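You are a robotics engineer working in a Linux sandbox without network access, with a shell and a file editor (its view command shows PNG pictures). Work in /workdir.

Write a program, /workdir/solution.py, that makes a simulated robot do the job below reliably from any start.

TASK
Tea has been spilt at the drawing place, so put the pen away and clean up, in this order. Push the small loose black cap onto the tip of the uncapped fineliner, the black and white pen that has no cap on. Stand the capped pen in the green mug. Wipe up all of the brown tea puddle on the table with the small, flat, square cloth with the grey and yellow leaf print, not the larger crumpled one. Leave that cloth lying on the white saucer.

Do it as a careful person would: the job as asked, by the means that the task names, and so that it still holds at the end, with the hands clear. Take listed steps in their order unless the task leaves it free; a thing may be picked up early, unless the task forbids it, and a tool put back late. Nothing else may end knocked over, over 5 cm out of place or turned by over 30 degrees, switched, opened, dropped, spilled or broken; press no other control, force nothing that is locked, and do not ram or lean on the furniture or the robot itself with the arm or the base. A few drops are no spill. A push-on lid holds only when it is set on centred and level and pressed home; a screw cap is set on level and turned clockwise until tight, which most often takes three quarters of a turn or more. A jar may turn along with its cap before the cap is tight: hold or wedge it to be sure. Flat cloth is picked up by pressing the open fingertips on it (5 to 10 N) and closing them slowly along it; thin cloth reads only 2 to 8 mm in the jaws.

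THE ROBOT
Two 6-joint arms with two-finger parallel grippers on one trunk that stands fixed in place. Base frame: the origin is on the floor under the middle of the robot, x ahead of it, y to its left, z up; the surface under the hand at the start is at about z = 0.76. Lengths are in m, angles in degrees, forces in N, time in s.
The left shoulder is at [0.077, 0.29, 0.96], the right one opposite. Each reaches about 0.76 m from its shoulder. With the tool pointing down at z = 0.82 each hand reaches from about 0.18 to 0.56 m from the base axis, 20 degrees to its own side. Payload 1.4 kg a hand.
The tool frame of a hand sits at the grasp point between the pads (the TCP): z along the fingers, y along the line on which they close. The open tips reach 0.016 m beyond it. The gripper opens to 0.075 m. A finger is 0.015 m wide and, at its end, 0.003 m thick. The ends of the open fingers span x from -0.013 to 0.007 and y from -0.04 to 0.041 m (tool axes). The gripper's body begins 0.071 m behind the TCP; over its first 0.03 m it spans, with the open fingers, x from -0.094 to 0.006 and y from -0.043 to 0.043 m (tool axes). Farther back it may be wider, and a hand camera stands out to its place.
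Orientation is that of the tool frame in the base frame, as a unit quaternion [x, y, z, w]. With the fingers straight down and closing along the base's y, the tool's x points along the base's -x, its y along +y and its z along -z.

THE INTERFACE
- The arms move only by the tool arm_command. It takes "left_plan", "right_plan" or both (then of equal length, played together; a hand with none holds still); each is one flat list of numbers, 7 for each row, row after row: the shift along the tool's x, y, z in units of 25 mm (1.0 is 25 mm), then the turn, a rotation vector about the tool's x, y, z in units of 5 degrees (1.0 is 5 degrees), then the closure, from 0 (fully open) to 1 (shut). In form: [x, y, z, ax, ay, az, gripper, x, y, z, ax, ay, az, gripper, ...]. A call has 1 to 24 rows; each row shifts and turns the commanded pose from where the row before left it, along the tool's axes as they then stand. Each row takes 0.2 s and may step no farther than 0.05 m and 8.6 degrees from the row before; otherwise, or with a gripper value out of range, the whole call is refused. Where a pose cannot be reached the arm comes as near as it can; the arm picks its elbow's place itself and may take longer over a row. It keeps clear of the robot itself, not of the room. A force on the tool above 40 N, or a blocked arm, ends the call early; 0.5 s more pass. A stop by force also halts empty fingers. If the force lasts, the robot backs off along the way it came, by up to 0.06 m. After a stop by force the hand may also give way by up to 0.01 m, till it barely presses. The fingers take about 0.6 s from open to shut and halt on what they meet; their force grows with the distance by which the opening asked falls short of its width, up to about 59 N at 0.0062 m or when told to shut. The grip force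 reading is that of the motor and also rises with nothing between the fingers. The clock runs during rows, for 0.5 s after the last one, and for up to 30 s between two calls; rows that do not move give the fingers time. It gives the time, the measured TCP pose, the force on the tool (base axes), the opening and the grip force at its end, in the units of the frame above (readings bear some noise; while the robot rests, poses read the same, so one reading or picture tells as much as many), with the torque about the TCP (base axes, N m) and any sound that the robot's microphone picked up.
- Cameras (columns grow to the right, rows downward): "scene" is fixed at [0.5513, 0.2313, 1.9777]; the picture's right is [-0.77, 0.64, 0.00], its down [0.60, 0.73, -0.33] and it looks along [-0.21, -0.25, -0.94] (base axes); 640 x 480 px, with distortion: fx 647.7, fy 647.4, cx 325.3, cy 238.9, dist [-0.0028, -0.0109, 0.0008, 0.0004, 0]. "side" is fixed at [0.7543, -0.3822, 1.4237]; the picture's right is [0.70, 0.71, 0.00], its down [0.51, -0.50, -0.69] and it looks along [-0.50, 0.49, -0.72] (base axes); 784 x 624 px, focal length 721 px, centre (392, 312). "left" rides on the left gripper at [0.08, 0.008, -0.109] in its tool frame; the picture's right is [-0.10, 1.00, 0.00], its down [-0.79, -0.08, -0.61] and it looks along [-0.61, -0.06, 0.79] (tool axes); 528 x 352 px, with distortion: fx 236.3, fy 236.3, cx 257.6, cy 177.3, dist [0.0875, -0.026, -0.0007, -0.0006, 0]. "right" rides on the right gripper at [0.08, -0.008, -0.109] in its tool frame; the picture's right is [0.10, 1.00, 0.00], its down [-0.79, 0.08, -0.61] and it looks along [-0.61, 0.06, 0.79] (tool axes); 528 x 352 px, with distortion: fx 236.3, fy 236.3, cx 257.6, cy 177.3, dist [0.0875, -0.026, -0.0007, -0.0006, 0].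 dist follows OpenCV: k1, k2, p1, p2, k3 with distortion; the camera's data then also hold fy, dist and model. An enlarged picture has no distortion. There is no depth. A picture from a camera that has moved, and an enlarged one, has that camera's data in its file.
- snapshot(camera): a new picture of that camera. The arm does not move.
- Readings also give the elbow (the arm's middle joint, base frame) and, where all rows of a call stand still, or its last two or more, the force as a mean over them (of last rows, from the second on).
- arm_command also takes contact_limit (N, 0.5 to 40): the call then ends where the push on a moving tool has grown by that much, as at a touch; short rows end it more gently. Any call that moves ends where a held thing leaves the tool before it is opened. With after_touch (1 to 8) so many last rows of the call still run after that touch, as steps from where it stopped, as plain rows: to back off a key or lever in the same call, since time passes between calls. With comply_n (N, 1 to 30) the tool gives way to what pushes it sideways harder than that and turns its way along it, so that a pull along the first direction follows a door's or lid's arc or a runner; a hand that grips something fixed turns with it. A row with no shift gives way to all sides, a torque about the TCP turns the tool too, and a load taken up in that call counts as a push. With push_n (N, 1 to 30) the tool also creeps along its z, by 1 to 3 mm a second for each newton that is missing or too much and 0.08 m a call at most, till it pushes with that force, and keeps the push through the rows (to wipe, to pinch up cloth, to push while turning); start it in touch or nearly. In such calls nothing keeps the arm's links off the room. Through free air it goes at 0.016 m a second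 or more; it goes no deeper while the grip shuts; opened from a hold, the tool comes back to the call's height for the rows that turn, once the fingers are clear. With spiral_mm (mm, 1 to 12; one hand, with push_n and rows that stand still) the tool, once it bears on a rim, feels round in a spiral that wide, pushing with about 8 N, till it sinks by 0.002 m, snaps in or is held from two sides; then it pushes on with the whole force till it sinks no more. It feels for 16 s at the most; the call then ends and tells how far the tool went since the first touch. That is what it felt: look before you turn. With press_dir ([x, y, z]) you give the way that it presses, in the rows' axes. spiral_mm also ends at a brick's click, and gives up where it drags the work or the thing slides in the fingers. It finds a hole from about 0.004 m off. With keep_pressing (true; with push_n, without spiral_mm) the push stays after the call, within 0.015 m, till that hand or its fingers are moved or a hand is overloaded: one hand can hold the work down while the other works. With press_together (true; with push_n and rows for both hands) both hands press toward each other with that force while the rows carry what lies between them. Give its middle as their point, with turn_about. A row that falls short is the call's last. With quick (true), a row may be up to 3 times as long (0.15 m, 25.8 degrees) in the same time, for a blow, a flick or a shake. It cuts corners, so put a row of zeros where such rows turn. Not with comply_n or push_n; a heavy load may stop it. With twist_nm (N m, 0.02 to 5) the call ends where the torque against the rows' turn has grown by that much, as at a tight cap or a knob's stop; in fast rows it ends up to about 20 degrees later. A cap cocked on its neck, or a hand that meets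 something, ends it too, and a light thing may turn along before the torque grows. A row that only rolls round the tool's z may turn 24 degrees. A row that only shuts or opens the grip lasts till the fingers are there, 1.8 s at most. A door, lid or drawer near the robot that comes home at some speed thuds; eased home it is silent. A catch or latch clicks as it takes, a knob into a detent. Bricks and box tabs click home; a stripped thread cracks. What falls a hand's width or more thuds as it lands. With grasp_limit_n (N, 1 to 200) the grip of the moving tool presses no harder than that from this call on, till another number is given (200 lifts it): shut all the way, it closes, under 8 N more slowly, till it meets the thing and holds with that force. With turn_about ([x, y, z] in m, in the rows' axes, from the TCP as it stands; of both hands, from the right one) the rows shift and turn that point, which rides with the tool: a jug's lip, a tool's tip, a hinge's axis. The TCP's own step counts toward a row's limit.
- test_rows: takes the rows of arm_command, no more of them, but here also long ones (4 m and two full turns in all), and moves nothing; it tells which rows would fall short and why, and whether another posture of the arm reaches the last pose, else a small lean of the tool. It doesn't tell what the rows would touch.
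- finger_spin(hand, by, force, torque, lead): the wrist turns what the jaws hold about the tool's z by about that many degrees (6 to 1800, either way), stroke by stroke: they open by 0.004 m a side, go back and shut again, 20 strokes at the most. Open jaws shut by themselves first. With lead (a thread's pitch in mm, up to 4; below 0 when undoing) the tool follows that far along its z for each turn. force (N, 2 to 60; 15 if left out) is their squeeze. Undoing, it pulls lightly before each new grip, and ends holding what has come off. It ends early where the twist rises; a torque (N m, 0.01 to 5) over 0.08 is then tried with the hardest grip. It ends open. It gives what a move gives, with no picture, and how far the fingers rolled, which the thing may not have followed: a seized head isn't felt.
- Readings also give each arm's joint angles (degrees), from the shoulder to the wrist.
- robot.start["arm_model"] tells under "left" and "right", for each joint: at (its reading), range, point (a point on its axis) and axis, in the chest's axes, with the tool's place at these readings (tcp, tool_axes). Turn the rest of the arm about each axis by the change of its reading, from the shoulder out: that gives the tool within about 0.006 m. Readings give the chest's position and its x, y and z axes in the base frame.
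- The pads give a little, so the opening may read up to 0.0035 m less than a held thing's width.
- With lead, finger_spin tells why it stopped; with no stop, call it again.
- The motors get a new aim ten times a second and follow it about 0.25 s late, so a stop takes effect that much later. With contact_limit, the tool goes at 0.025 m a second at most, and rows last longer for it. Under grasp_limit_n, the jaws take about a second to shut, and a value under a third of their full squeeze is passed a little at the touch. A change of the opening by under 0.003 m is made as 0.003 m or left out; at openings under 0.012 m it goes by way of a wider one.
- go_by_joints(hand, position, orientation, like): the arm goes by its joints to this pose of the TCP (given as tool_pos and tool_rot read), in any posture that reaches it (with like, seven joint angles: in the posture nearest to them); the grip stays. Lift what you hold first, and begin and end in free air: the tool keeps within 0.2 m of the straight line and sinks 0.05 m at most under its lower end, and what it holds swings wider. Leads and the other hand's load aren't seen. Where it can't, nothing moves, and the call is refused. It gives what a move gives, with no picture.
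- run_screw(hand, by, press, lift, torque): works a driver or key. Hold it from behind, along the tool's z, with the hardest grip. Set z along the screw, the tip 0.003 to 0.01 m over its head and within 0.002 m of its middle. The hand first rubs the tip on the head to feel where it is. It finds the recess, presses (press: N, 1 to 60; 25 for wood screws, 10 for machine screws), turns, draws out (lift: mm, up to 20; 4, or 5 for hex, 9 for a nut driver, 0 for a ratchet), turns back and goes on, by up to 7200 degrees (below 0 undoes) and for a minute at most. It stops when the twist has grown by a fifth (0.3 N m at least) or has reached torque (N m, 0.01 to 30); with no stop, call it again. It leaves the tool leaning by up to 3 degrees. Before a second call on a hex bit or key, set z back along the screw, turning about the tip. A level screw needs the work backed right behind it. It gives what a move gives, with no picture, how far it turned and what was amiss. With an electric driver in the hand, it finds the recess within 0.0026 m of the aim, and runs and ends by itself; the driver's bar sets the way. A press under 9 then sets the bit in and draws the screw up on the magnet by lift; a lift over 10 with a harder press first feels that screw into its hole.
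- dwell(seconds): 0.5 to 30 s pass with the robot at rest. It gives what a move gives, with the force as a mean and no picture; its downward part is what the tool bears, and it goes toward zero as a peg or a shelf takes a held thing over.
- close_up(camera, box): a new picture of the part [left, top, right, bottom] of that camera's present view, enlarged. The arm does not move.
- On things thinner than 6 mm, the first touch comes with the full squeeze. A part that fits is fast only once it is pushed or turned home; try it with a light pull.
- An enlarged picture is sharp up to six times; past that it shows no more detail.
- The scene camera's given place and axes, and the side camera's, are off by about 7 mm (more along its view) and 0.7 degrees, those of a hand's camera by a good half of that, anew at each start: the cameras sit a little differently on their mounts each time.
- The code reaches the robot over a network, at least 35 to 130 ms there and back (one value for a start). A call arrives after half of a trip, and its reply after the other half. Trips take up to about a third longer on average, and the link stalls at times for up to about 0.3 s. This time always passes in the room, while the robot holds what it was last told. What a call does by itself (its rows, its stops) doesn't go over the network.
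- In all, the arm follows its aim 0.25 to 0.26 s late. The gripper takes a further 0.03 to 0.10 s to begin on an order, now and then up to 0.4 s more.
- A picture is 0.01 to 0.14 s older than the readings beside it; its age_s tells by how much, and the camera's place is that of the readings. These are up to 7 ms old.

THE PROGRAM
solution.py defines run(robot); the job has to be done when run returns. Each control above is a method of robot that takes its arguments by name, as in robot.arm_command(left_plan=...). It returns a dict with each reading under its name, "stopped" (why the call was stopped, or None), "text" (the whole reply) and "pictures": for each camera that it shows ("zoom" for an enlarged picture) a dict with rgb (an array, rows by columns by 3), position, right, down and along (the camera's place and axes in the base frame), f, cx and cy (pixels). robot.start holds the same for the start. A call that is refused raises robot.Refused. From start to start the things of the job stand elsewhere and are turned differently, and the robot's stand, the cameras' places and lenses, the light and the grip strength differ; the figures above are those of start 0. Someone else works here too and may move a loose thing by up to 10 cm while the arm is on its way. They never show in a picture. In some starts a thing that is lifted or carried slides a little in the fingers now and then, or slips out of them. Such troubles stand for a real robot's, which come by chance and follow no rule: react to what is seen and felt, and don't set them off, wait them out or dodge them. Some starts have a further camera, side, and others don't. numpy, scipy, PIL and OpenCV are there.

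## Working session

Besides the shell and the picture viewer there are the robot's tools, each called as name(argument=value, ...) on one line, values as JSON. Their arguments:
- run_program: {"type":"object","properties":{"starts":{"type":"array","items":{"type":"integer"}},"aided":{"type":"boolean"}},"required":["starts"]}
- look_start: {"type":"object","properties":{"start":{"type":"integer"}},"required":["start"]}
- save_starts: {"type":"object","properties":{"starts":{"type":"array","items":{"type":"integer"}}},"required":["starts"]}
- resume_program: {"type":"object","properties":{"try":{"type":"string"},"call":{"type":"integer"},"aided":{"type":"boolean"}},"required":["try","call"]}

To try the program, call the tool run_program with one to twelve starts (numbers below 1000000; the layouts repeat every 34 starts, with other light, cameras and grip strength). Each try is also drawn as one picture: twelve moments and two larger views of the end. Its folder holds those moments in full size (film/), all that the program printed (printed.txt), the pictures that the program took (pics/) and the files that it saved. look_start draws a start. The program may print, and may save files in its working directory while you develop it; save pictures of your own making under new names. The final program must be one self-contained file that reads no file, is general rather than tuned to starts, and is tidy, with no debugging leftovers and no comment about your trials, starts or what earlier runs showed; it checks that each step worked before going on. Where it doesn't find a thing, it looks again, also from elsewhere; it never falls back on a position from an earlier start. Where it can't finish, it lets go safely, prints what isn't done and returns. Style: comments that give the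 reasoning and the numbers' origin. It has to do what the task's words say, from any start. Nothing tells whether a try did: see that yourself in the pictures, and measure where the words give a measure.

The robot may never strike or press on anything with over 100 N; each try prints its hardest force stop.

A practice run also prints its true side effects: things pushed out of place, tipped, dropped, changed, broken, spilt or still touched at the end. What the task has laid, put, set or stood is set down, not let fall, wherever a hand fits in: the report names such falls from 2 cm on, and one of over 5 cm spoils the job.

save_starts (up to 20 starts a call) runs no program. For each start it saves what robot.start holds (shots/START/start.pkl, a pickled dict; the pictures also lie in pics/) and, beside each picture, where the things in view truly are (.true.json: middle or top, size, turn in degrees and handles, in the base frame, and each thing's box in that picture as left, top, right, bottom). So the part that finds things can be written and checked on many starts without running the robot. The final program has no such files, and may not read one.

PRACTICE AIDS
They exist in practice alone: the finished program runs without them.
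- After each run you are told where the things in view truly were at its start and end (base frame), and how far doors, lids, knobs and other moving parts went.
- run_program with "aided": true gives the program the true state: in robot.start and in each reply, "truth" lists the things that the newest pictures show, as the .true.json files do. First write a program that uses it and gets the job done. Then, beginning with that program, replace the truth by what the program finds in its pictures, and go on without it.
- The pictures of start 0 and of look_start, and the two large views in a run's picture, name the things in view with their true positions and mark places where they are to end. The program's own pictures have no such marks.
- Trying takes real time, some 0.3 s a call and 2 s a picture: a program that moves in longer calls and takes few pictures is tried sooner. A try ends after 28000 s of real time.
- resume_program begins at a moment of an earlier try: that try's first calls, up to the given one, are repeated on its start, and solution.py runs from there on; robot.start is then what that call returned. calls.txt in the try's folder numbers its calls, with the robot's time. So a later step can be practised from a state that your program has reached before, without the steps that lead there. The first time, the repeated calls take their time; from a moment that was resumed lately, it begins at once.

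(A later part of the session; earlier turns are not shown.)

```bash
cd /workdir && ls -la . src dev runs | head -100 && wc -l src/*.py dev/*.py
```

```text
.:
total 112
drwxr-xr-x  9 agent agent  4096 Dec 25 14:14 .
drwxr-xr-x 22 root  root   4096 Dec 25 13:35 ..
drwxr-xr-x  2 agent agent  4096 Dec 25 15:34 dev
-rw-r--r--  1 agent agent  2217 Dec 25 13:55 kin.py
-rw-r--r--  1 agent agent   897 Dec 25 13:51 mont.py
drwxr-xr-x  2 agent agent  4096 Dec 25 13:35 pics
drwxr-xr-x 22 agent agent  4096 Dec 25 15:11 runs
drwxr-xr-x 42 agent agent  4096 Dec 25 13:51 shots
-rw-r--r--  1 agent agent 57834 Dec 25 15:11 solution.py
drwxr-xr-x  2 agent agent  4096 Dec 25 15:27 src
drwxr-xr-x  3 agent agent  4096 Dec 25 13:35 start0
-rw-r--r--  1 agent agent   857 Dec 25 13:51 tools_tab.py
drwxr-xr-x  2 agent agent  4096 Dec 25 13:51 v

dev:
total 128
drwxr-xr-x 2 agent agent 4096 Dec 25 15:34 .
drwxr-xr-x 9 agent agent 4096 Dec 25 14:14 ..
-rw-r--r-- 1 agent agent  556 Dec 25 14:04 an.py
-rw-r--r-- 1 agent agent  474 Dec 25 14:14 build.py
-rw-r--r-- 1 agent agent 1306 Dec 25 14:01 e1.py
-rw-r--r-- 1 agent agent  557 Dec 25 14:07 e2.py
-rw-r--r-- 1 agent agent 1609 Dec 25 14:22 e3.py
-rw-r--r-- 1 agent agent  544 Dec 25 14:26 e4.py
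-rw-r--r-- 1 agent agent 1767 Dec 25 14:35 e5.py
-rw-r--r-- 1 agent agent 3468 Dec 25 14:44 e6.py
-rw-r--r-- 1 agent agent 1627 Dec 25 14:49 e7.py
-rw-r--r-- 1 agent agent 2769 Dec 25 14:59 e8.py
-rw-r--r-- 1 agent agent 3353 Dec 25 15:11 e9.py
-rw-r--r-- 1 agent agent 2701 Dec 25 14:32 fing.py
-rw-r--r-- 1 agent agent 5179 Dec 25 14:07 lib0.py
-rw-r--r-- 1 agent agent 3312 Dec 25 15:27 off.py
-rw-r--r-- 1 agent agent  877 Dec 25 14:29 plot.py
-rw-r--r-- 1 agent agent 2141 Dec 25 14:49 rec.py
-rw-r--r-- 1 agent agent 1920 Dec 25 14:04 reg.py
-rw-r--r-- 1 agent agent 4015 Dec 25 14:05 reg2.py
-rw-r--r-- 1 agent agent 4804 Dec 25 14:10 search.py
-rw-r--r-- 1 agent agent  466 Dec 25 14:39 sheet.py
-rw-r--r-- 1 agent agent 1233 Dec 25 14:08 t1.py
-rw-r--r-- 1 agent agent  759 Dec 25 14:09 t2.py
-rw-r--r-- 1 agent agent  902 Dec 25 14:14 t3.py
-rw-r--r-- 1 agent agent  735 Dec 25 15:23 t4.py
-rw-r--r-- 1 agent agent 1284 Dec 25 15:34 t5.py
-rw-r--r-- 1 agent agent  346 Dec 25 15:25 t6.py
-rw-r--r-- 1 agent agent 2238 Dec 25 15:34 t7.py
-rw-r--r-- 1 agent agent 1068 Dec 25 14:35 x.py

runs:
total 88
drwxr-xr-x 22 agent agent 4096 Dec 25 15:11 .
drwxr-xr-x  9 agent agent 4096 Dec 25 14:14 ..
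drwxr-xr-x  4 agent agent 4096 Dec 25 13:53 003_start0
drwxr-xr-x  4 agent agent 4096 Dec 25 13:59 004_start22
drwxr-xr-x  4 agent agent 4096 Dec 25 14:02 005_start0
drwxr-xr-x  4 agent agent 4096 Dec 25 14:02 005_start1
drwxr-xr-x  4 agent agent 4096 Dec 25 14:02 005_start12
drwxr-xr-x  4 agent agent 4096 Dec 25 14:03 006_start0
drwxr-xr-x  4 agent agent 4096 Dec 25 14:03 006_start1
drwxr-xr-x  4 agent agent 4096 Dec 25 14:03 006_start12
drwxr-xr-x  4 agent agent 4096 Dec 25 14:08 007_start4
drwxr-xr-x  4 agent agent 4096 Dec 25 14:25 008_start0
drwxr-xr-x  4 agent agent 4096 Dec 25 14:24 008_start11
drwxr-xr-x  4 agent agent 4096 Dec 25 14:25 008_start15
drwxr-xr-x  4 agent agent 4096 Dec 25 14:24 008_start5
drwxr-xr-x  4 agent agent 4096 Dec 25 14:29 009_start0
drwxr-xr-x  4 agent agent 4096 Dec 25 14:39 010_start0
drwxr-xr-x  4 agent agent 4096 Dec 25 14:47 011_start0
drwxr-xr-x  4 agent agent 4096 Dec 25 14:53 012_start0
drwxr-xr-x  4 agent agent 4096 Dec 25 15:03 013_start0
drwxr-xr-x  4 agent agent 4096 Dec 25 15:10 014_start0
drwxr-xr-x  4 agent agent 4096 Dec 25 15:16 015_start0

src:
total 80
drwxr-xr-x 2 agent agent  4096 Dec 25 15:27 .
drwxr-xr-x 9 agent agent  4096 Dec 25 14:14 ..
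-rw-r--r-- 1 agent agent 12317 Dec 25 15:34 a_base.py
-rw-r--r-- 1 agent agent  5148 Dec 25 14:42 b_map.py
-rw-r--r-- 1 agent agent  6138 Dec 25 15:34 c_rods.py
-rw-r--r-- 1 agent agent  7836 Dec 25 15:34 d_find.py
-rw-r--r-- 1 agent agent 12560 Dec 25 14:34 f_arms.py
-rw-r--r-- 1 agent agent  5901 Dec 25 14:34 g_eyes.py
-rw-r--r-- 1 agent agent  5799 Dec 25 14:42 h_meet.py
   286 src/a_base.py
    97 src/b_map.py
   119 src/c_rods.py
   154 src/d_find.py
   244 src/f_arms.py
   117 src/g_eyes.py
    95 src/h_meet.py
    12 dev/an.py
    10 dev/build.py
    27 dev/e1.py
    11 dev/e2.py
    23 dev/e3.py
    10 dev/e4.py
    27 dev/e5.py
    44 dev/e6.py
    23 dev/e7.py
    42 dev/e8.py
    53 dev/e9.py
    47 dev/fing.py
   101 dev/lib0.py
    51 dev/off.py
    13 dev/plot.py
    49 dev/rec.py
    42 dev/reg.py
    76 dev/reg2.py
    78 dev/search.py
     5 dev/sheet.py
    24 dev/t1.py
    14 dev/t2.py
    13 dev/t3.py
    13 dev/t4.py
    15 dev/t5.py
     7 dev/t6.py
    28 dev/t7.py
    17 dev/x.py
  1987 total
```

```bash
cd /workdir && cat src/a_base.py src/b_map.py
```

```text
"""Cap the fineliner, stand it in the mug, wipe up the tea and leave the cloth on the saucer.

The arms' readings are off by centimetres and degrees, far more than a 10 mm cap allows.  So the
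scene camera first draws a map of the table top.  A hand's camera finds its own true pose by
matching the wood grain to that map, and all fine work is measured in pictures.
Lengths are in metres, forces in newtons, and angles in radians unless they are named degrees.
"""
import copy
import itertools

import cv2
import numpy as np
from scipy.ndimage import map_coordinates
from scipy.optimize import least_squares
from scipy.spatial.transform import Rotation

TABLE_Z = 0.76                          # given with the task
WORK_AREA = (0.16, 0.72, -0.52, 0.42)   # x and y limits: what the two hands can reach of the table
MAP_AREA = (0.16, 0.80, -0.56, 0.46)    # the hand cameras see farther than the hands reach
UP = np.array([0.0, 0.0, 1.0])

# Sizes of the things, measured in enlarged pictures.
ROD_RADIUS = 0.005                      # of the pen's barrel and of its cap
PEN_LENGTH = 0.120
PEN_SHOULDER = 0.023                    # where the barrel begins and the cap's mouth comes to rest
PEN_PROFILE = ((0.008, 0.0147, 0.0235, 0.0245), (0.0008, 0.0036, 0.0036, 0.0049))   # places and radii
CAP_LENGTH = 0.038
CAPPED_LENGTH = PEN_LENGTH + CAP_LENGTH - PEN_SHOULDER
MUG_RADIUS, MUG_HEIGHT, MUG_FLOOR = 0.039, 0.095, 0.007
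SAUCER_RADIUS, SAUCER_HEIGHT = 0.060, 0.017
CLOTH_SIDE, CLOTH_HEIGHT = 0.098, 0.005

# A finger's outline as its own camera sees it, round the tip: tool x, y from the pad outward, tool z.
FINGER_OUTLINE = np.array([(-28, 0.6, -13), (-20, 0.6, 0), (-4, 0.6, 16), (6, 0.6, 16), (6, 3.1, 16),
                           (6, 6, 0), (6, 8.4, -12)]) / 1000


class Trouble(Exception):
    """A step could not be done."""


# ---------------------------------------------------------------------------------- geometry

def unit(v):
    v = np.asarray(v, float)
    return v / np.linalg.norm(v, axis=-1, keepdims=True)


def turn(rotvec):
    """Rotation matrix (or matrices) of a rotation vector."""
    return Rotation.from_rotvec(rotvec).as_matrix()


def rotvec_of(matrix):
    return Rotation.from_matrix(matrix).as_rotvec()


def level(heading):
    """Horizontal unit vector."""
    return np.stack([np.cos(heading), np.sin(heading), 0.0 * heading], axis=-1)


def heading_of(v):
    return np.arctan2(v[1], v[0])


def on_table(xy, height=0.0):
    return np.array([xy[0], xy[1], TABLE_Z + height])


def angle_between(a, b):
    return np.arctan2(np.linalg.norm(np.cross(a, b)), np.dot(a, b))


def swing(a, b):
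    """The shortest rotation that takes direction a to direction b."""
    axis = np.cross(a, b)
    size = np.linalg.norm(axis)
    return np.eye(3) if size < 1e-9 else turn(axis / size * angle_between(a, b))


def basis(first, second):
    """Right-handed axes (as columns): along `first`, then as near to `second` as can be."""
    first = unit(first)
    second = unit(second - first * np.sum(first * second, axis=-1, keepdims=True))
    return np.stack([first, second, np.cross(first, second)], axis=-1)


def pose_of(rotation, position):
    """A pose as a 4 x 4 matrix (or a stack of them)."""
    pose = np.zeros(np.shape(rotation)[:-2] + (4, 4))
    pose[..., :3, :3], pose[..., :3, 3], pose[..., 3, 3] = rotation, position, 1.0
    return pose


def placed(rotation, tool_point, target):
    """The pose with these axes that puts a point of the tool's frame on the target."""
    return pose_of(rotation, target - rotation @ np.asarray(tool_point, float))


def apply(pose, points):
    return np.asarray(points) @ pose[:3, :3].T + pose[:3, 3]


def twist(start, end):
    """Shift and rotation vector, in base axes, from one pose to another."""
    rotation = end[..., :3, :3] @ np.swapaxes(start[..., :3, :3], -1, -2)
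    return np.concatenate([end[..., :3, 3] - start[..., :3, 3], rotvec_of(rotation)], axis=-1)


def twisted(pose, change):
    return pose_of(turn(change[..., 3:]) @ pose[..., :3, :3], pose[..., :3, 3] + change[..., :3])


def shifted(pose, shift):
    return pose_of(pose[..., :3, :3], pose[..., :3, 3] + shift)


def between(start, end, parts, tool_point=(0.0, 0.0, 0.0)):
    """Poses at these parts of the way, with a point of the tool's frame going straight."""
    parts = np.asarray(parts)[:, None]
    first, last = apply(start, tool_point), apply(end, tool_point)
    return placed(turn(parts * twist(start, end)[3:]) @ start[:3, :3], tool_point, first + parts * (last - first))


def pointing_down(heading, lean_degrees=0.0):
    """Tool axes with the fingers down and leaning forward, the camera behind them."""
    ahead = level(heading)
    side = np.cross(UP, ahead)
    upright = np.stack([-ahead, side, np.cross(side, ahead)], axis=-1)
    return turn(-side * np.radians(lean_degrees)[..., None]) @ upright


# ---------------------------------------------------------------------------------- pictures

def blur(image, sigma):
    return cv2.GaussianBlur(image, (0, 0), sigma)


def blur_within(image, mask, sigma):
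    """Local mean over the pixels of `mask` alone."""
    weight = mask.astype(np.float32)
    if image.ndim == 3:
        return blur(image * weight[..., None], sigma) / (blur(weight, sigma)[..., None] + 1e-6)
    return blur(image * weight, sigma) / (blur(weight, sigma) + 1e-6)


def morph(mask, operation, size):
    disc = cv2.getStructuringElement(cv2.MORPH_ELLIPSE, (size, size))
    return cv2.morphologyEx(mask.astype(np.uint8), operation, disc) > 0


def ramp(values, zero, one):
    return np.clip((values - zero) / (one - zero), 0, 1).astype(np.float32)


def blobs(mask, least):
    """The connected parts of a mask that have at least so many pixels, largest first."""
    count, labels, stats, _ = cv2.connectedComponentsWithStats(mask.astype(np.uint8))
    order = sorted(range(1, count), key=lambda k: -stats[k, cv2.CC_STAT_AREA])
    return [labels == k for k in order if stats[k, cv2.CC_STAT_AREA] >= least]


def brownness(rgb):
    red, _, blue = np.moveaxis(rgb.astype(np.float32), -1, 0)
    return np.maximum(red - blue, 0) / np.sqrt(red + 20)


class View:
    """A picture with its camera.  The pose can be corrected after the picture was taken."""

    def __init__(self, picture):
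        self.rgb = np.asarray(picture["rgb"])
        self.position = np.array(picture["position"], float)
        axes = np.column_stack([picture["right"], picture["down"], picture["along"]])
        self.axes = Rotation.from_matrix(axes).as_matrix()
        self.focal = np.array([picture["f"], picture.get("fy", picture["f"])], float)
        self.centre = np.array([picture["cx"], picture["cy"]], float) - 0.5   # as array indices
        self.dist = np.array(picture.get("dist", np.zeros(5)), float)
        self.hidden = None              # pixels that show the camera's own gripper

    @property
    def size(self):
        return np.array(self.rgb.shape[1::-1])

    @property
    def pose(self):
        return pose_of(self.axes, self.position)

    @pose.setter
    def pose(self, pose):
        self.axes, self.position = pose[:3, :3], pose[:3, 3]

    def project(self, points):
        local = (np.asarray(points) - self.position) @ self.axes
        flat = local[..., :2] / np.maximum(local[..., 2:], 1e-3)
        if self.dist.any():
            k1, k2, p1, p2, _ = self.dist
            x, y = flat[..., 0], flat[..., 1]
            r2 = np.minimum(x * x + y * y, 2.5)     # the polynomial folds back beyond the corners
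            gain = 1 + k1 * r2 + k2 * r2 * r2
            flat = np.stack([x * gain + 2 * p1 * x * y + p2 * (r2 + 2 * x * x),
                             y * gain + p1 * (r2 + 2 * y * y) + 2 * p2 * x * y], axis=-1)
        return flat * self.focal + self.centre

    def sample(self, points):
        """Colours at a 2-d grid of points in space, and which of them the camera sees."""
        pixels = np.clip(self.project(points), -10, 10000).astype(np.float32)
        seen = np.all((pixels >= 0) & (pixels <= self.size - 1), axis=-1)
        seen &= (points - self.position) @ self.axes[:, 2] > 0.02
        if self.hidden is not None:
            seen &= cv2.remap(self.hidden.astype(np.uint8), pixels, None, cv2.INTER_NEAREST) == 0
        colours = cv2.remap(self.rgb.astype(np.float32), pixels, None, cv2.INTER_LINEAR,
                            borderMode=cv2.BORDER_REPLICATE)
        return colours, seen

    def shows_wood(self, points):
        """Which of the points have bare wood behind them: nothing can be at such a point."""
        def redness(rgb):
            return np.log((rgb[..., 0] + 8.0) / (rgb[..., 1] + 8.0))
        smooth = copy.copy(self)
        smooth.rgb = blur(self.rgb.astype(np.float32), 1.0)
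        colours, seen = smooth.sample(points[None])
        usual = max(np.percentile(redness(smooth.rgb[::4, ::4]), 75), 0.2)
        return (seen & (redness(colours) > 0.7 * usual) & (colours[..., 0] > 50))[0]

    def pixel_size(self, point):
        return np.linalg.norm(point - self.position) / self.focal[0]


class Plan:
    """A view redrawn from straight above on a level plane; rows run along x, columns along y."""

    def __init__(self, view, area=WORK_AREA, height=0.0, step=0.001):
        self.view, self.step, self.origin = view, step, np.array([area[0], area[2]])
        x, y = np.meshgrid(np.arange(area[0], area[1], step), np.arange(area[2], area[3], step),
                           indexing="ij")
        self.points = np.dstack([x, y, np.full(x.shape, TABLE_Z + height)])
        self.rgb, self.seen = view.sample(self.points)
        offset = self.points - view.position
        stretch = np.sum(offset ** 2, axis=2) / np.abs(offset[..., 2]) / view.focal[0]
        self.seen &= stretch < 0.006    # a pixel that covers more than 6 mm shows nothing of use
        red, green, blue = np.log(self.rgb + 8).transpose(2, 0, 1)
        self.light = np.log(self.rgb.mean(axis=2) + 8)
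        self.warmth, self.redness, self.yellowness = red - blue, red - green, green - blue
        brown = (self.warmth > 0.14) & (self.redness > 0.05) & (self.rgb.mean(axis=2) < 215)
        self.wood = morph(morph(brown, cv2.MORPH_CLOSE, 5), cv2.MORPH_ERODE, 5) & self.seen
        if self.wood.any():             # in warm light white things pass for brown, but far less so
            pale = self.redness < 0.4 * np.percentile(self.redness[self.wood], 70)
            self.wood &= ~morph(morph(pale, cv2.MORPH_OPEN, 3), cv2.MORPH_DILATE, 5)

    def xy(self, row, column):
        return self.origin + np.array([row, column], float) * self.step

    def index(self, points):
        return (np.asarray(points)[..., :2] - self.origin) / self.step

    def wood_level(self, channel, spread=0.02):
        """What the channel reads on the bare wood round each pixel."""
        if not self.wood.any():
            return np.full(channel.shape, channel.mean(), np.float32)
        small = [cv2.resize(a, None, fx=0.25, fy=0.25, interpolation=cv2.INTER_AREA)
                 for a in (channel * self.wood, self.wood.astype(np.float32))]
        total, weight = (blur(a, spread / self.step / 4) for a in small)
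        local = (total + 0.01 * np.median(channel[self.wood])) / (weight + 0.01)
        return cv2.resize(local.astype(np.float32), channel.shape[::-1])

    def dullness(self):
        """1 on black, grey and white things; shadows and knots keep more of the wood's brown."""
        brown = brownness(self.rgb)
        return ramp(brown / np.maximum(self.wood_level(brown), 1), 0.65, 0.35) * self.seen

    def whiteness(self):
        lighter = ramp(self.light - self.wood_level(self.light), 0.1, 0.5)
        greyer = ramp(self.warmth / np.maximum(self.wood_level(self.warmth), 0.1), 0.8, 0.5)
        return lighter * greyer * self.seen

    def grain(self):
        """The wood's pattern at 1 to 6 mm, of even contrast whatever the light and the glare."""
        detail = blur_within(self.light, self.wood, 1.2) - blur_within(self.light, self.wood, 6)
        contrast = np.sqrt(blur_within(detail * detail, self.wood, 6) + 0.012 ** 2)
        return (detail / contrast * self.wood).astype(np.float32)


def area_round(point, reach):
    return (point[0] - reach, point[0] + reach, point[1] - reach, point[1] + reach)


class TableMap:
    """The wood grain as the scene camera saw it.  Its frame is the one that all work is done in."""

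    def __init__(self, view):
        self.plan = Plan(view, MAP_AREA)
        self.grain = self.plan.grain()
        self.bare = cv2.distanceTransform(self.plan.wood.astype(np.uint8), cv2.DIST_L2, 3) * self.plan.step

    def bareness(self, camera, points):
        """1 where the camera sees the points before wood that is bare for 25 mm all round."""
        rays = points - camera
        spots = points + rays * (TABLE_Z - points[:, 2:]) / np.minimum(rays[:, 2:], -1e-3)
        return map_coordinates(self.bare, self.plan.index(spots).T, order=0) / 0.025

    def locate(self, view):
        """Correct the view's pose until its grain lies on the map's.  False if it will not."""
        given = view.pose
        pivot = given[:3, 3] + 0.135 * given[:3, 2]         # a hand's error turns about its fingers
        spread = np.array([0.012] * 3 + [0.06] * 3)         # how far off the given pose may be

        def pose(change):
            rotation = turn(change[3:])
            return pose_of(rotation @ given[:3, :3], pivot + change[:3] + rotation @ (given[:3, 3] - pivot))

        def misses(change):
            camera = pose(change)
            world = rays @ camera[:3, :3].T
            return camera[:2, 3] + world[:, :2] * ((TABLE_Z - camera[2, 3]) / world[:, 2:]) - spots

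        def residuals(change, chosen=slice(None)):
            weighted = np.einsum("nij,nj->ni", weights[chosen], misses(change)[chosen])
            return np.append(weighted / 0.0003, change / spread)

        change = np.zeros(6)
        for search, half, stride in ((40, 22, 16), (10, 16, 14), (4, 14, 12)):      # in mm
            view.pose = pose(change)
            rays, spots, weights = self.matches(view, search, half, stride)
            if len(rays) < 12:
                view.pose = given
                return False
            chosen = slice(None)
            if not change.any():
                change, chosen = self.consensus(misses, spread)
            change = least_squares(residuals, change, args=(chosen,), loss="cauchy", f_scale=2).x
        agreeing = np.linalg.norm(misses(change), axis=1) < 0.0015
        DEBUG['locate'] = (int(agreeing.sum()), len(agreeing))
        found = agreeing.sum() >= 25 and agreeing.mean() > 0.5
        view.pose = pose(change) if found else given
        return found

    def matches(self, view, search, half, stride):
        """For patches of the view: their ray, their place on the map, and how sharp that is."""
        plan = Plan(view, MAP_AREA)
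        grain = plan.grain()
        filled = cv2.blur(plan.wood.astype(np.float32), (2 * half + 1, 2 * half + 1))
        padded = np.pad(self.grain, search)
        rays, spots, weights = [], [], []
        for i, j in itertools.product(*(range(half, n - half, stride) for n in grain.shape)):
            if filled[i, j] < 0.7:
                continue
            window = padded[i - half:i + half + 2 * search + 1, j - half:j + half + 2 * search + 1]
            fit = cv2.matchTemplate(window, grain[i - half:i + half + 1, j - half:j + half + 1],
                                    cv2.TM_CCORR_NORMED)
            peak, (a, b) = best_place(fit)
            if peak < 0.4 or min(a, b) == 0 or max(a, b) == 2 * search:
                continue
            # The peak's curvature: grain fixes a patch well across its streaks, poorly along them.
            near = fit[a - 1:a + 2, b - 1:b + 2].astype(float)
            mixed = (near[0, 2] + near[2, 0] - near[0, 0] - near[2, 2]) / 4
            curvature = np.array([[2 * peak - near[0, 1] - near[2, 1], mixed],
                                  [mixed, 2 * peak - near[1, 0] - near[1, 2]]])
            if np.linalg.eigvalsh(curvature)[0] < 1e-3:
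                continue
            slope = np.array([near[2, 1] - near[0, 1], near[1, 2] - near[1, 0]]) / 2
            offset = np.array([a, b]) - search + np.clip(np.linalg.solve(curvature, slope), -1, 1)
            rays.append((plan.points[i, j] - view.position) @ view.axes)
            spots.append(plan.xy(i, j) + offset * plan.step)
            weights.append(np.linalg.cholesky(curvature / (1.05 - peak)).T)
        return np.array(rays), np.array(spots), np.array(weights)

    @staticmethod
    def consensus(misses, spread):
        """Of the pose changes that three matches suggest, the one that most matches agree with."""
        start = misses(np.zeros(6))
        slopes = np.stack([(misses(1e-4 * step) - start) / 1e-4 for step in np.eye(6)], axis=-1)
        prior = np.diag((0.002 / spread) ** 2)
        random, best = np.random.default_rng(0), (-1, None, None)
        for _ in range(500):
            three = random.choice(len(start), 3, replace=False)
            rows = slopes[three].reshape(6, 6)
            change = -np.linalg.solve(rows.T @ rows + prior, rows.T @ start[three].ravel())
            agreeing = np.linalg.norm(start + slopes @ change, axis=1) < 0.004
            if agreeing.sum() > best[0]:
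                best = (agreeing.sum(), change, agreeing)
        return best[1:]
```

```bash
cd /workdir && cat src/c_rods.py src/d_find.py
```

```text
# ---------------------------------------------------------------------------------- pen and cap

class Rod:
    """The pen or its cap.  `front` is the pen's tip or the cap's mouth; `axis` points out there."""

    def __init__(self, front, axis, length):
        self.front, self.axis, self.length = np.array(front, float), unit(axis), length

    def at(self, back):
        """The point of the axis so far behind the front."""
        return self.front - np.multiply.outer(back, self.axis)

    @property
    def middle(self):
        return self.at(self.length / 2)

    @property
    def stands(self):
        return abs(self.axis[2]) > 0.9

    def reversed(self):
        return Rod(self.at(self.length), -self.axis, self.length)

    def moved(self, pose):
        return Rod(apply(pose, self.front), pose[:3, :3] @ self.axis, self.length)


def woodiness(view, point):
    """1 on the wood round the point; 0 on what is far darker or lacks its brown, as the label does."""
    red, brown = view.rgb[..., 0].astype(np.float32), brownness(view.rgb)
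    reach = int(0.007 / view.pixel_size(point)) + 1
    most = cv2.dilate(cv2.blur(brown, (reach, reach)), np.ones((2 * reach + 1,) * 2, np.uint8))
    brown = np.minimum(brown / np.maximum(0.8 * cv2.blur(most, (reach, reach)), 1.5), 1)
    usual = blur_within(red, brown ** 3, reach)
    return np.minimum(brown, ramp(red / (usual + 1), 0.25, 0.9))


class Outline:
    """Where a rod's outline is looked for: along both sides at some places, and round some ends."""

    def __init__(self, places, radii, ends=()):
        self.places, self.radii, self.ends = places, np.broadcast_to(radii, places.shape), ends

    @classmethod
    def of_pen(cls, last, ends=()):
        places = np.append(np.arange(0.009, 0.0149, 0.001), np.arange(0.016, last, 0.0028))
        return cls(places, np.interp(places, *PEN_PROFILE), ends)

    @classmethod
    def of_cap(cls, last, ends):
        places = 0.001 + (last - 0.001) * np.linspace(0, 1, 10) ** 2      # most where the clip has ended
        return cls(places, ROD_RADIUS, ends)

    def parts(self, fronts, axes, camera):
        """For a stack of rods, each part's points as that camera sees them, and the way outward."""
        fronts, axes = fronts[:, None], axes[:, None]
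        rays = unit(fronts - axes * self.places.mean() - camera)
        across = unit(np.cross(axes, rays))
        centres = fronts - axes * self.places[:, None]
        for side in (-1, 1):
            yield centres + side * across * self.radii[:, None], side * across
        bulge = np.cross(across, axes) * np.sign(np.sum(axes * rays, axis=2, keepdims=True))
        angles = np.radians([-50, -25, 0, 25, 50])[:, None]
        for place in self.ends:
            way = 1 if place == 0 else -1
            rim = across * np.sin(angles) - way * bulge * np.cos(angles)
            yield fronts - axes * place + ROD_RADIUS * rim, way * np.cross(rays, across)

    def contrast(self, fronts, axes, view, wood, gap):
        """For each part, how much more like wood it is `gap` outside the outline than inside."""
        shares = []
        for points, outward in self.parts(fronts, axes, view.position):
            outer, inner = (cv2.remap(wood, view.project(points + way * gap * outward).astype(np.float32),
                                      None, cv2.INTER_LINEAR, borderMode=cv2.BORDER_REPLICATE)
                            for way in (1, -1))
            shares.append(np.mean(outer - inner, axis=1))
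        return np.array(shares)

    def fit(self, rod, views, frame, spread):
        """Move the rod so that it lies on its outline in all the views.

        `spread` tells how far it is likely off: shifts along and turns about the axes of `frame`.
        Now and then it is off by far more, so the draws and their penalty have long tails.
        The search draws many rods and narrows round the best, while the pictures are sharpened.
        Gives the rod and its outline's contrast: 0.4 or more if it is there, near 0 if not.
        """
        local, spread = rod.moved(np.linalg.inv(frame)), np.array(spread, float)
        woods = [woodiness(view, rod.middle) for view in views]
        random = np.random.default_rng(0)
        draws = random.normal(size=(6000, 6)) * random.choice([1, 2, 4], size=(6000, 6))
        for gap in (0.0025, 0.002, 0.0015, 0.0012, 0.001, 0.0008, 0.0007, 0.0007):
            poses = frame @ pose_of(turn(draws[:, 3:] * spread[3:]), draws[:, :3] * spread[:3])
            fronts, axes = poses[:, :3, :3] @ local.front + poses[:, :3, 3], poses[:, :3, :3] @ local.axis
            smooth = [blur(wood, 0.6 * gap / view.pixel_size(rod.middle)) for view, wood in zip(views, woods)]
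            shares = np.vstack([self.contrast(fronts, axes, view, wood, gap)
                                for view, wood in zip(views, smooth)])
            order = np.argsort(0.008 * np.log1p(draws ** 2).sum(axis=1) - shares.mean(axis=0))
            elite = draws[order[:40]]
            pairs = random.integers(40, size=(3, 1000))
            draws = np.vstack([elite, elite[pairs[0] // 2] + 0.5 * (elite[pairs[1]] - elite[pairs[2]])])
        best = order[:1]
        shares = [self.contrast(fronts[best], axes[best], view, wood, 0.003)     # clears the cap's clip
                  for view, wood in zip(views, smooth)]
        DEBUG['fit'] = np.ravel(shares)
        return Rod(fronts[best[0]], axes[best[0]], rod.length), (np.min(shares) + np.mean(shares)) / 2

    def fit_on_table(self, rod, views, slack):
        turning = 0.0 if rod.stands else 2 * slack / rod.length
        return self.fit(rod, views, pose_of(np.eye(3), rod.middle), [slack, slack, 0, 0, 0, turning])


WHOLE_PEN = Outline.of_pen(PEN_LENGTH - 0.002, [PEN_LENGTH])
WHOLE_CAP = Outline.of_cap(CAP_LENGTH - 0.0015, [0, CAP_LENGTH])
CAPPED_PEN = Outline(np.linspace(0.002, CAPPED_LENGTH - 0.002, 40), ROD_RADIUS, [0, CAPPED_LENGTH])
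PEN_FRONT = Outline.of_pen(0.055)       # what stands out of the fingers
CAP_FRONT = Outline.of_cap(0.010, [0])
SEEN = 0.25                             # an outline with less contrast than this is not there


# ---------------------------------------------------------------------------------- finding things

def stripe(heading, half_length, half_width, step):
    """A square stencil that is 1 on a stripe along `heading` through its middle."""
    x, y = np.mgrid[-54:55, -54:55] * step
    along = np.abs(x * np.cos(heading) + y * np.sin(heading))
    across = np.abs(y * np.cos(heading) - x * np.sin(heading))
    return ramp(np.minimum(half_length - along, half_width - across), -step / 2, step / 2)


def cover(feature, stencil):
    """The mean of a feature under the stencil, for each place of the stencil."""
    return cv2.filter2D(feature, -1, stencil / stencil.sum(), borderType=cv2.BORDER_CONSTANT)


def best_place(score):
    place = np.unravel_index(np.argmax(score), score.shape)
    return float(score[place]), place


def find_long_rod(view, area, outline, length):
    """A pen lying on the table: a dull stripe with wood on both sides.  Its label may face down."""
    plan = Plan(view, area, ROD_RADIUS, 0.0015)
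    dull = plan.dullness()
    wood = (1 - dull) * plan.seen
    best = (0.0, None, None)
    for heading in np.radians(np.arange(0, 180, 4)):
        def part(half_length, half_width):
            return stripe(heading, half_length, half_width, plan.step)
        flanks = part(length / 2 + 0.01, 0.013) - part(length / 2 + 0.003, 0.007)
        score, place = best_place(cover(dull, part(length / 2 - 0.006, 0.003)) * cover(wood, flanks) ** 2)
        if score > best[0]:
            best = (score, place, heading)
    score, place, heading = best
    DEBUG['pen'] = score
    if score < 0.4:
        return None
    rod = Rod(on_table(plan.xy(*place), ROD_RADIUS) + level(heading) * length / 2, level(heading), length)
    fits = [outline.fit_on_table(way, [view], 0.002) for way in (rod, rod.reversed())]
    DEBUG['ways'] = [round(float(f[1]), 2) for f in fits]
    rod, contrast = max(fits, key=lambda fit: fit[1])
    return rod if contrast > SEEN else None


def find_pen(view, area=WORK_AREA):
    return find_long_rod(view, area, WHOLE_PEN, PEN_LENGTH)


def find_capped_pen(view, area=WORK_AREA):
    return find_long_rod(view, area, CAPPED_PEN, CAPPED_LENGTH)


def find_cap(view, area=WORK_AREA):
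    """The cap, standing or lying on the table: a dull spot of its outline with wood all round."""
    plan = Plan(view, area, ROD_RADIUS)
    dull = morph(plan.dullness() > 0.5, cv2.MORPH_OPEN, 7)
    lighter = plan.light - plan.wood_level(plan.light)
    other = morph(plan.redness < 0.6 * plan.wood_level(plan.redness), cv2.MORPH_OPEN, 3) | dull
    best = (SEEN, None)
    for spot in blobs(dull, 55):
        if spot.sum() > 750 or np.median(lighter[spot]) > 0.4:
            continue
        crowded = other[morph(spot, cv2.MORPH_DILATE, 25) & ~morph(spot, cv2.MORPH_DILATE, 11)].mean()
        if crowded > 0.25:
            continue
        rows, columns = np.nonzero(spot)
        ray = on_table(plan.xy(rows.mean(), columns.mean()), ROD_RADIUS) - view.position
        longest = np.linalg.eigh(np.cov(rows, columns))[1][:, 1]
        for height, axis in ((CAP_LENGTH / 2, -UP), (ROD_RADIUS, np.append(longest, 0.0))):
            middle = view.position + ray * (TABLE_Z + height - view.position[2]) / ray[2]
            cap, contrast = WHOLE_CAP.fit_on_table(Rod(middle + axis * CAP_LENGTH / 2, axis, CAP_LENGTH),
                                                   [view], 0.001)
            DEBUG.setdefault('caps', []).append((round(float(contrast - crowded), 2), cap.middle.round(3), cap, DEBUG['fit']))
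            if contrast - crowded > best[0]:
                best = (contrast - crowded, cap)
    return best[1]


def ring(inner, outer, step):
    reach = int(outer / step) + 2
    radius = np.hypot(*np.mgrid[-reach:reach + 1, -reach:reach + 1]) * step
    return ramp(np.minimum(radius - inner, outer - radius), -step / 2, step / 2)


def greenness(plan):
    """1 on the mug's glaze; leaves and stalks are yellower."""
    return ramp(-plan.redness, 0.15, 0.4) * ramp(plan.yellowness, 0.1, 0.3) * plan.seen


def find_mug(view, area=WORK_AREA):
    """The middle of the mug's foot.  At the rim's height its pale inside shows as a disc."""
    plan = Plan(view, area, MUG_HEIGHT)
    green = greenness(plan)
    pale = ramp(np.abs(plan.redness), 0.3, 0.18) * ramp(plan.warmth, 0.6, 0.4) * plan.seen
    pale *= ramp(plan.light - plan.wood_level(plan.light), -0.5, -0.2)
    near_green = ramp(cover(green, ring(MUG_RADIUS - 0.002, MUG_RADIUS + 0.03, plan.step)), 0.005, 0.04)
    edge = (cover(pale, ring(MUG_RADIUS - 0.008, MUG_RADIUS - 0.003, plan.step))
            - cover(pale, ring(MUG_RADIUS, MUG_RADIUS + 0.005, plan.step)))
    score, place = best_place(edge * near_green * cover(pale, ring(-1, MUG_RADIUS - 0.004, plan.step)))
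    DEBUG['mug'] = score
    return on_table(plan.xy(*place)) if score > 0.3 else None


def find_saucer(view, area=WORK_AREA):
    """The middle of the saucer's foot: a white disc whose edge is round nearly all the way."""
    plan = Plan(view, area, SAUCER_HEIGHT, 0.0015)
    white = plan.whiteness()
    edge = (cover(white, ring(SAUCER_RADIUS - 0.006, SAUCER_RADIUS - 0.001, plan.step))
            - cover(white, ring(SAUCER_RADIUS + 0.001, SAUCER_RADIUS + 0.006, plan.step)))
    score, place = best_place(edge * cover(white, ring(-1, SAUCER_RADIUS - 0.004, plan.step)))
    DEBUG['saucer'] = score
    return on_table(plan.xy(*place)) if score > 0.55 else None


def find_cloth(view, area=WORK_AREA):
    """The table's points under the leaf print: a small patch of busy grey and white with yellow."""
    plan = Plan(view, area, CLOTH_HEIGHT)
    odd = (plan.redness < 0.5 * plan.wood_level(plan.redness, 0.05)) & plan.seen
    core = morph(morph(odd, cv2.MORPH_CLOSE, 3), cv2.MORPH_ERODE, 5)
    light = blur(plan.light, 0.7)
    busy = np.sqrt(blur_within((light - blur_within(light, core, 3)) ** 2, core, 4))
    yellow = (plan.yellowness - 1.5 * plan.redness > 0.15) & (plan.light > plan.wood_level(plan.light) + 0.2)
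    for patch in blobs(morph(morph((busy > 0.085) & core, cv2.MORPH_CLOSE, 9), cv2.MORPH_OPEN, 15), 700):
        whole = morph(patch, cv2.MORPH_DILATE, 17) & morph(odd, cv2.MORPH_OPEN, 13)
        DEBUG.setdefault('cloths', []).append((int(whole.sum()), round(float(yellow[patch].mean()), 2), round(float(busy[patch].mean()), 2)))
        if whole.sum() * plan.step ** 2 < 2.5 * CLOTH_SIDE ** 2 and 0.02 < yellow[patch].mean() < 0.4:
            return plan.points[whole]
    return None


def teaness(plan):
    """Higher where tea lies: the wood shows through it darker, and more olive than in a shadow."""
    return plan.yellowness - 1.8 * plan.redness - 0.25 * plan.light


def find_puddle(view, area=WORK_AREA):
    """The table's points under the puddle: tea-like within a disc, and bare wood round that."""
    plan = Plan(view, area)
    tea, wood = teaness(plan), plan.wood.astype(np.float32)
    tea = np.clip(tea - plan.wood_level(tea, 0.08), -0.2, 0.2) * wood
    inner, outer = ring(-1, 0.028, plan.step), ring(0.05, 0.065, plan.step)
    inside, around = (cover(tea, stencil) / (cover(wood, stencil) + 0.05) for stencil in (inner, outer))
    brown = ramp(plan.redness / plan.wood_level(plan.redness, 0.08), 0.6, 0.8) * wood
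    likely = ramp(cover(brown, inner), 0.3, 0.7) * ramp(cover(brown, ring(0.03, 0.065, plan.step)), 0.6, 0.9)
    score, place = best_place((inside - around) * likely)
    DEBUG['puddle'] = score
    if score < 0.07:
        return None
    near = np.linalg.norm(plan.points - plan.points[place], axis=2)
    wet = (blur(tea, 1.5) > (inside[place] + around[place]) / 2) | ~plan.wood & (near < 0.035)
    parts = blobs(morph(wet & (near < 0.065), cv2.MORPH_OPEN, 7), 300)
    return plan.points[max(parts, key=lambda part: np.sum(near[part] < 0.028))] if parts else None
```

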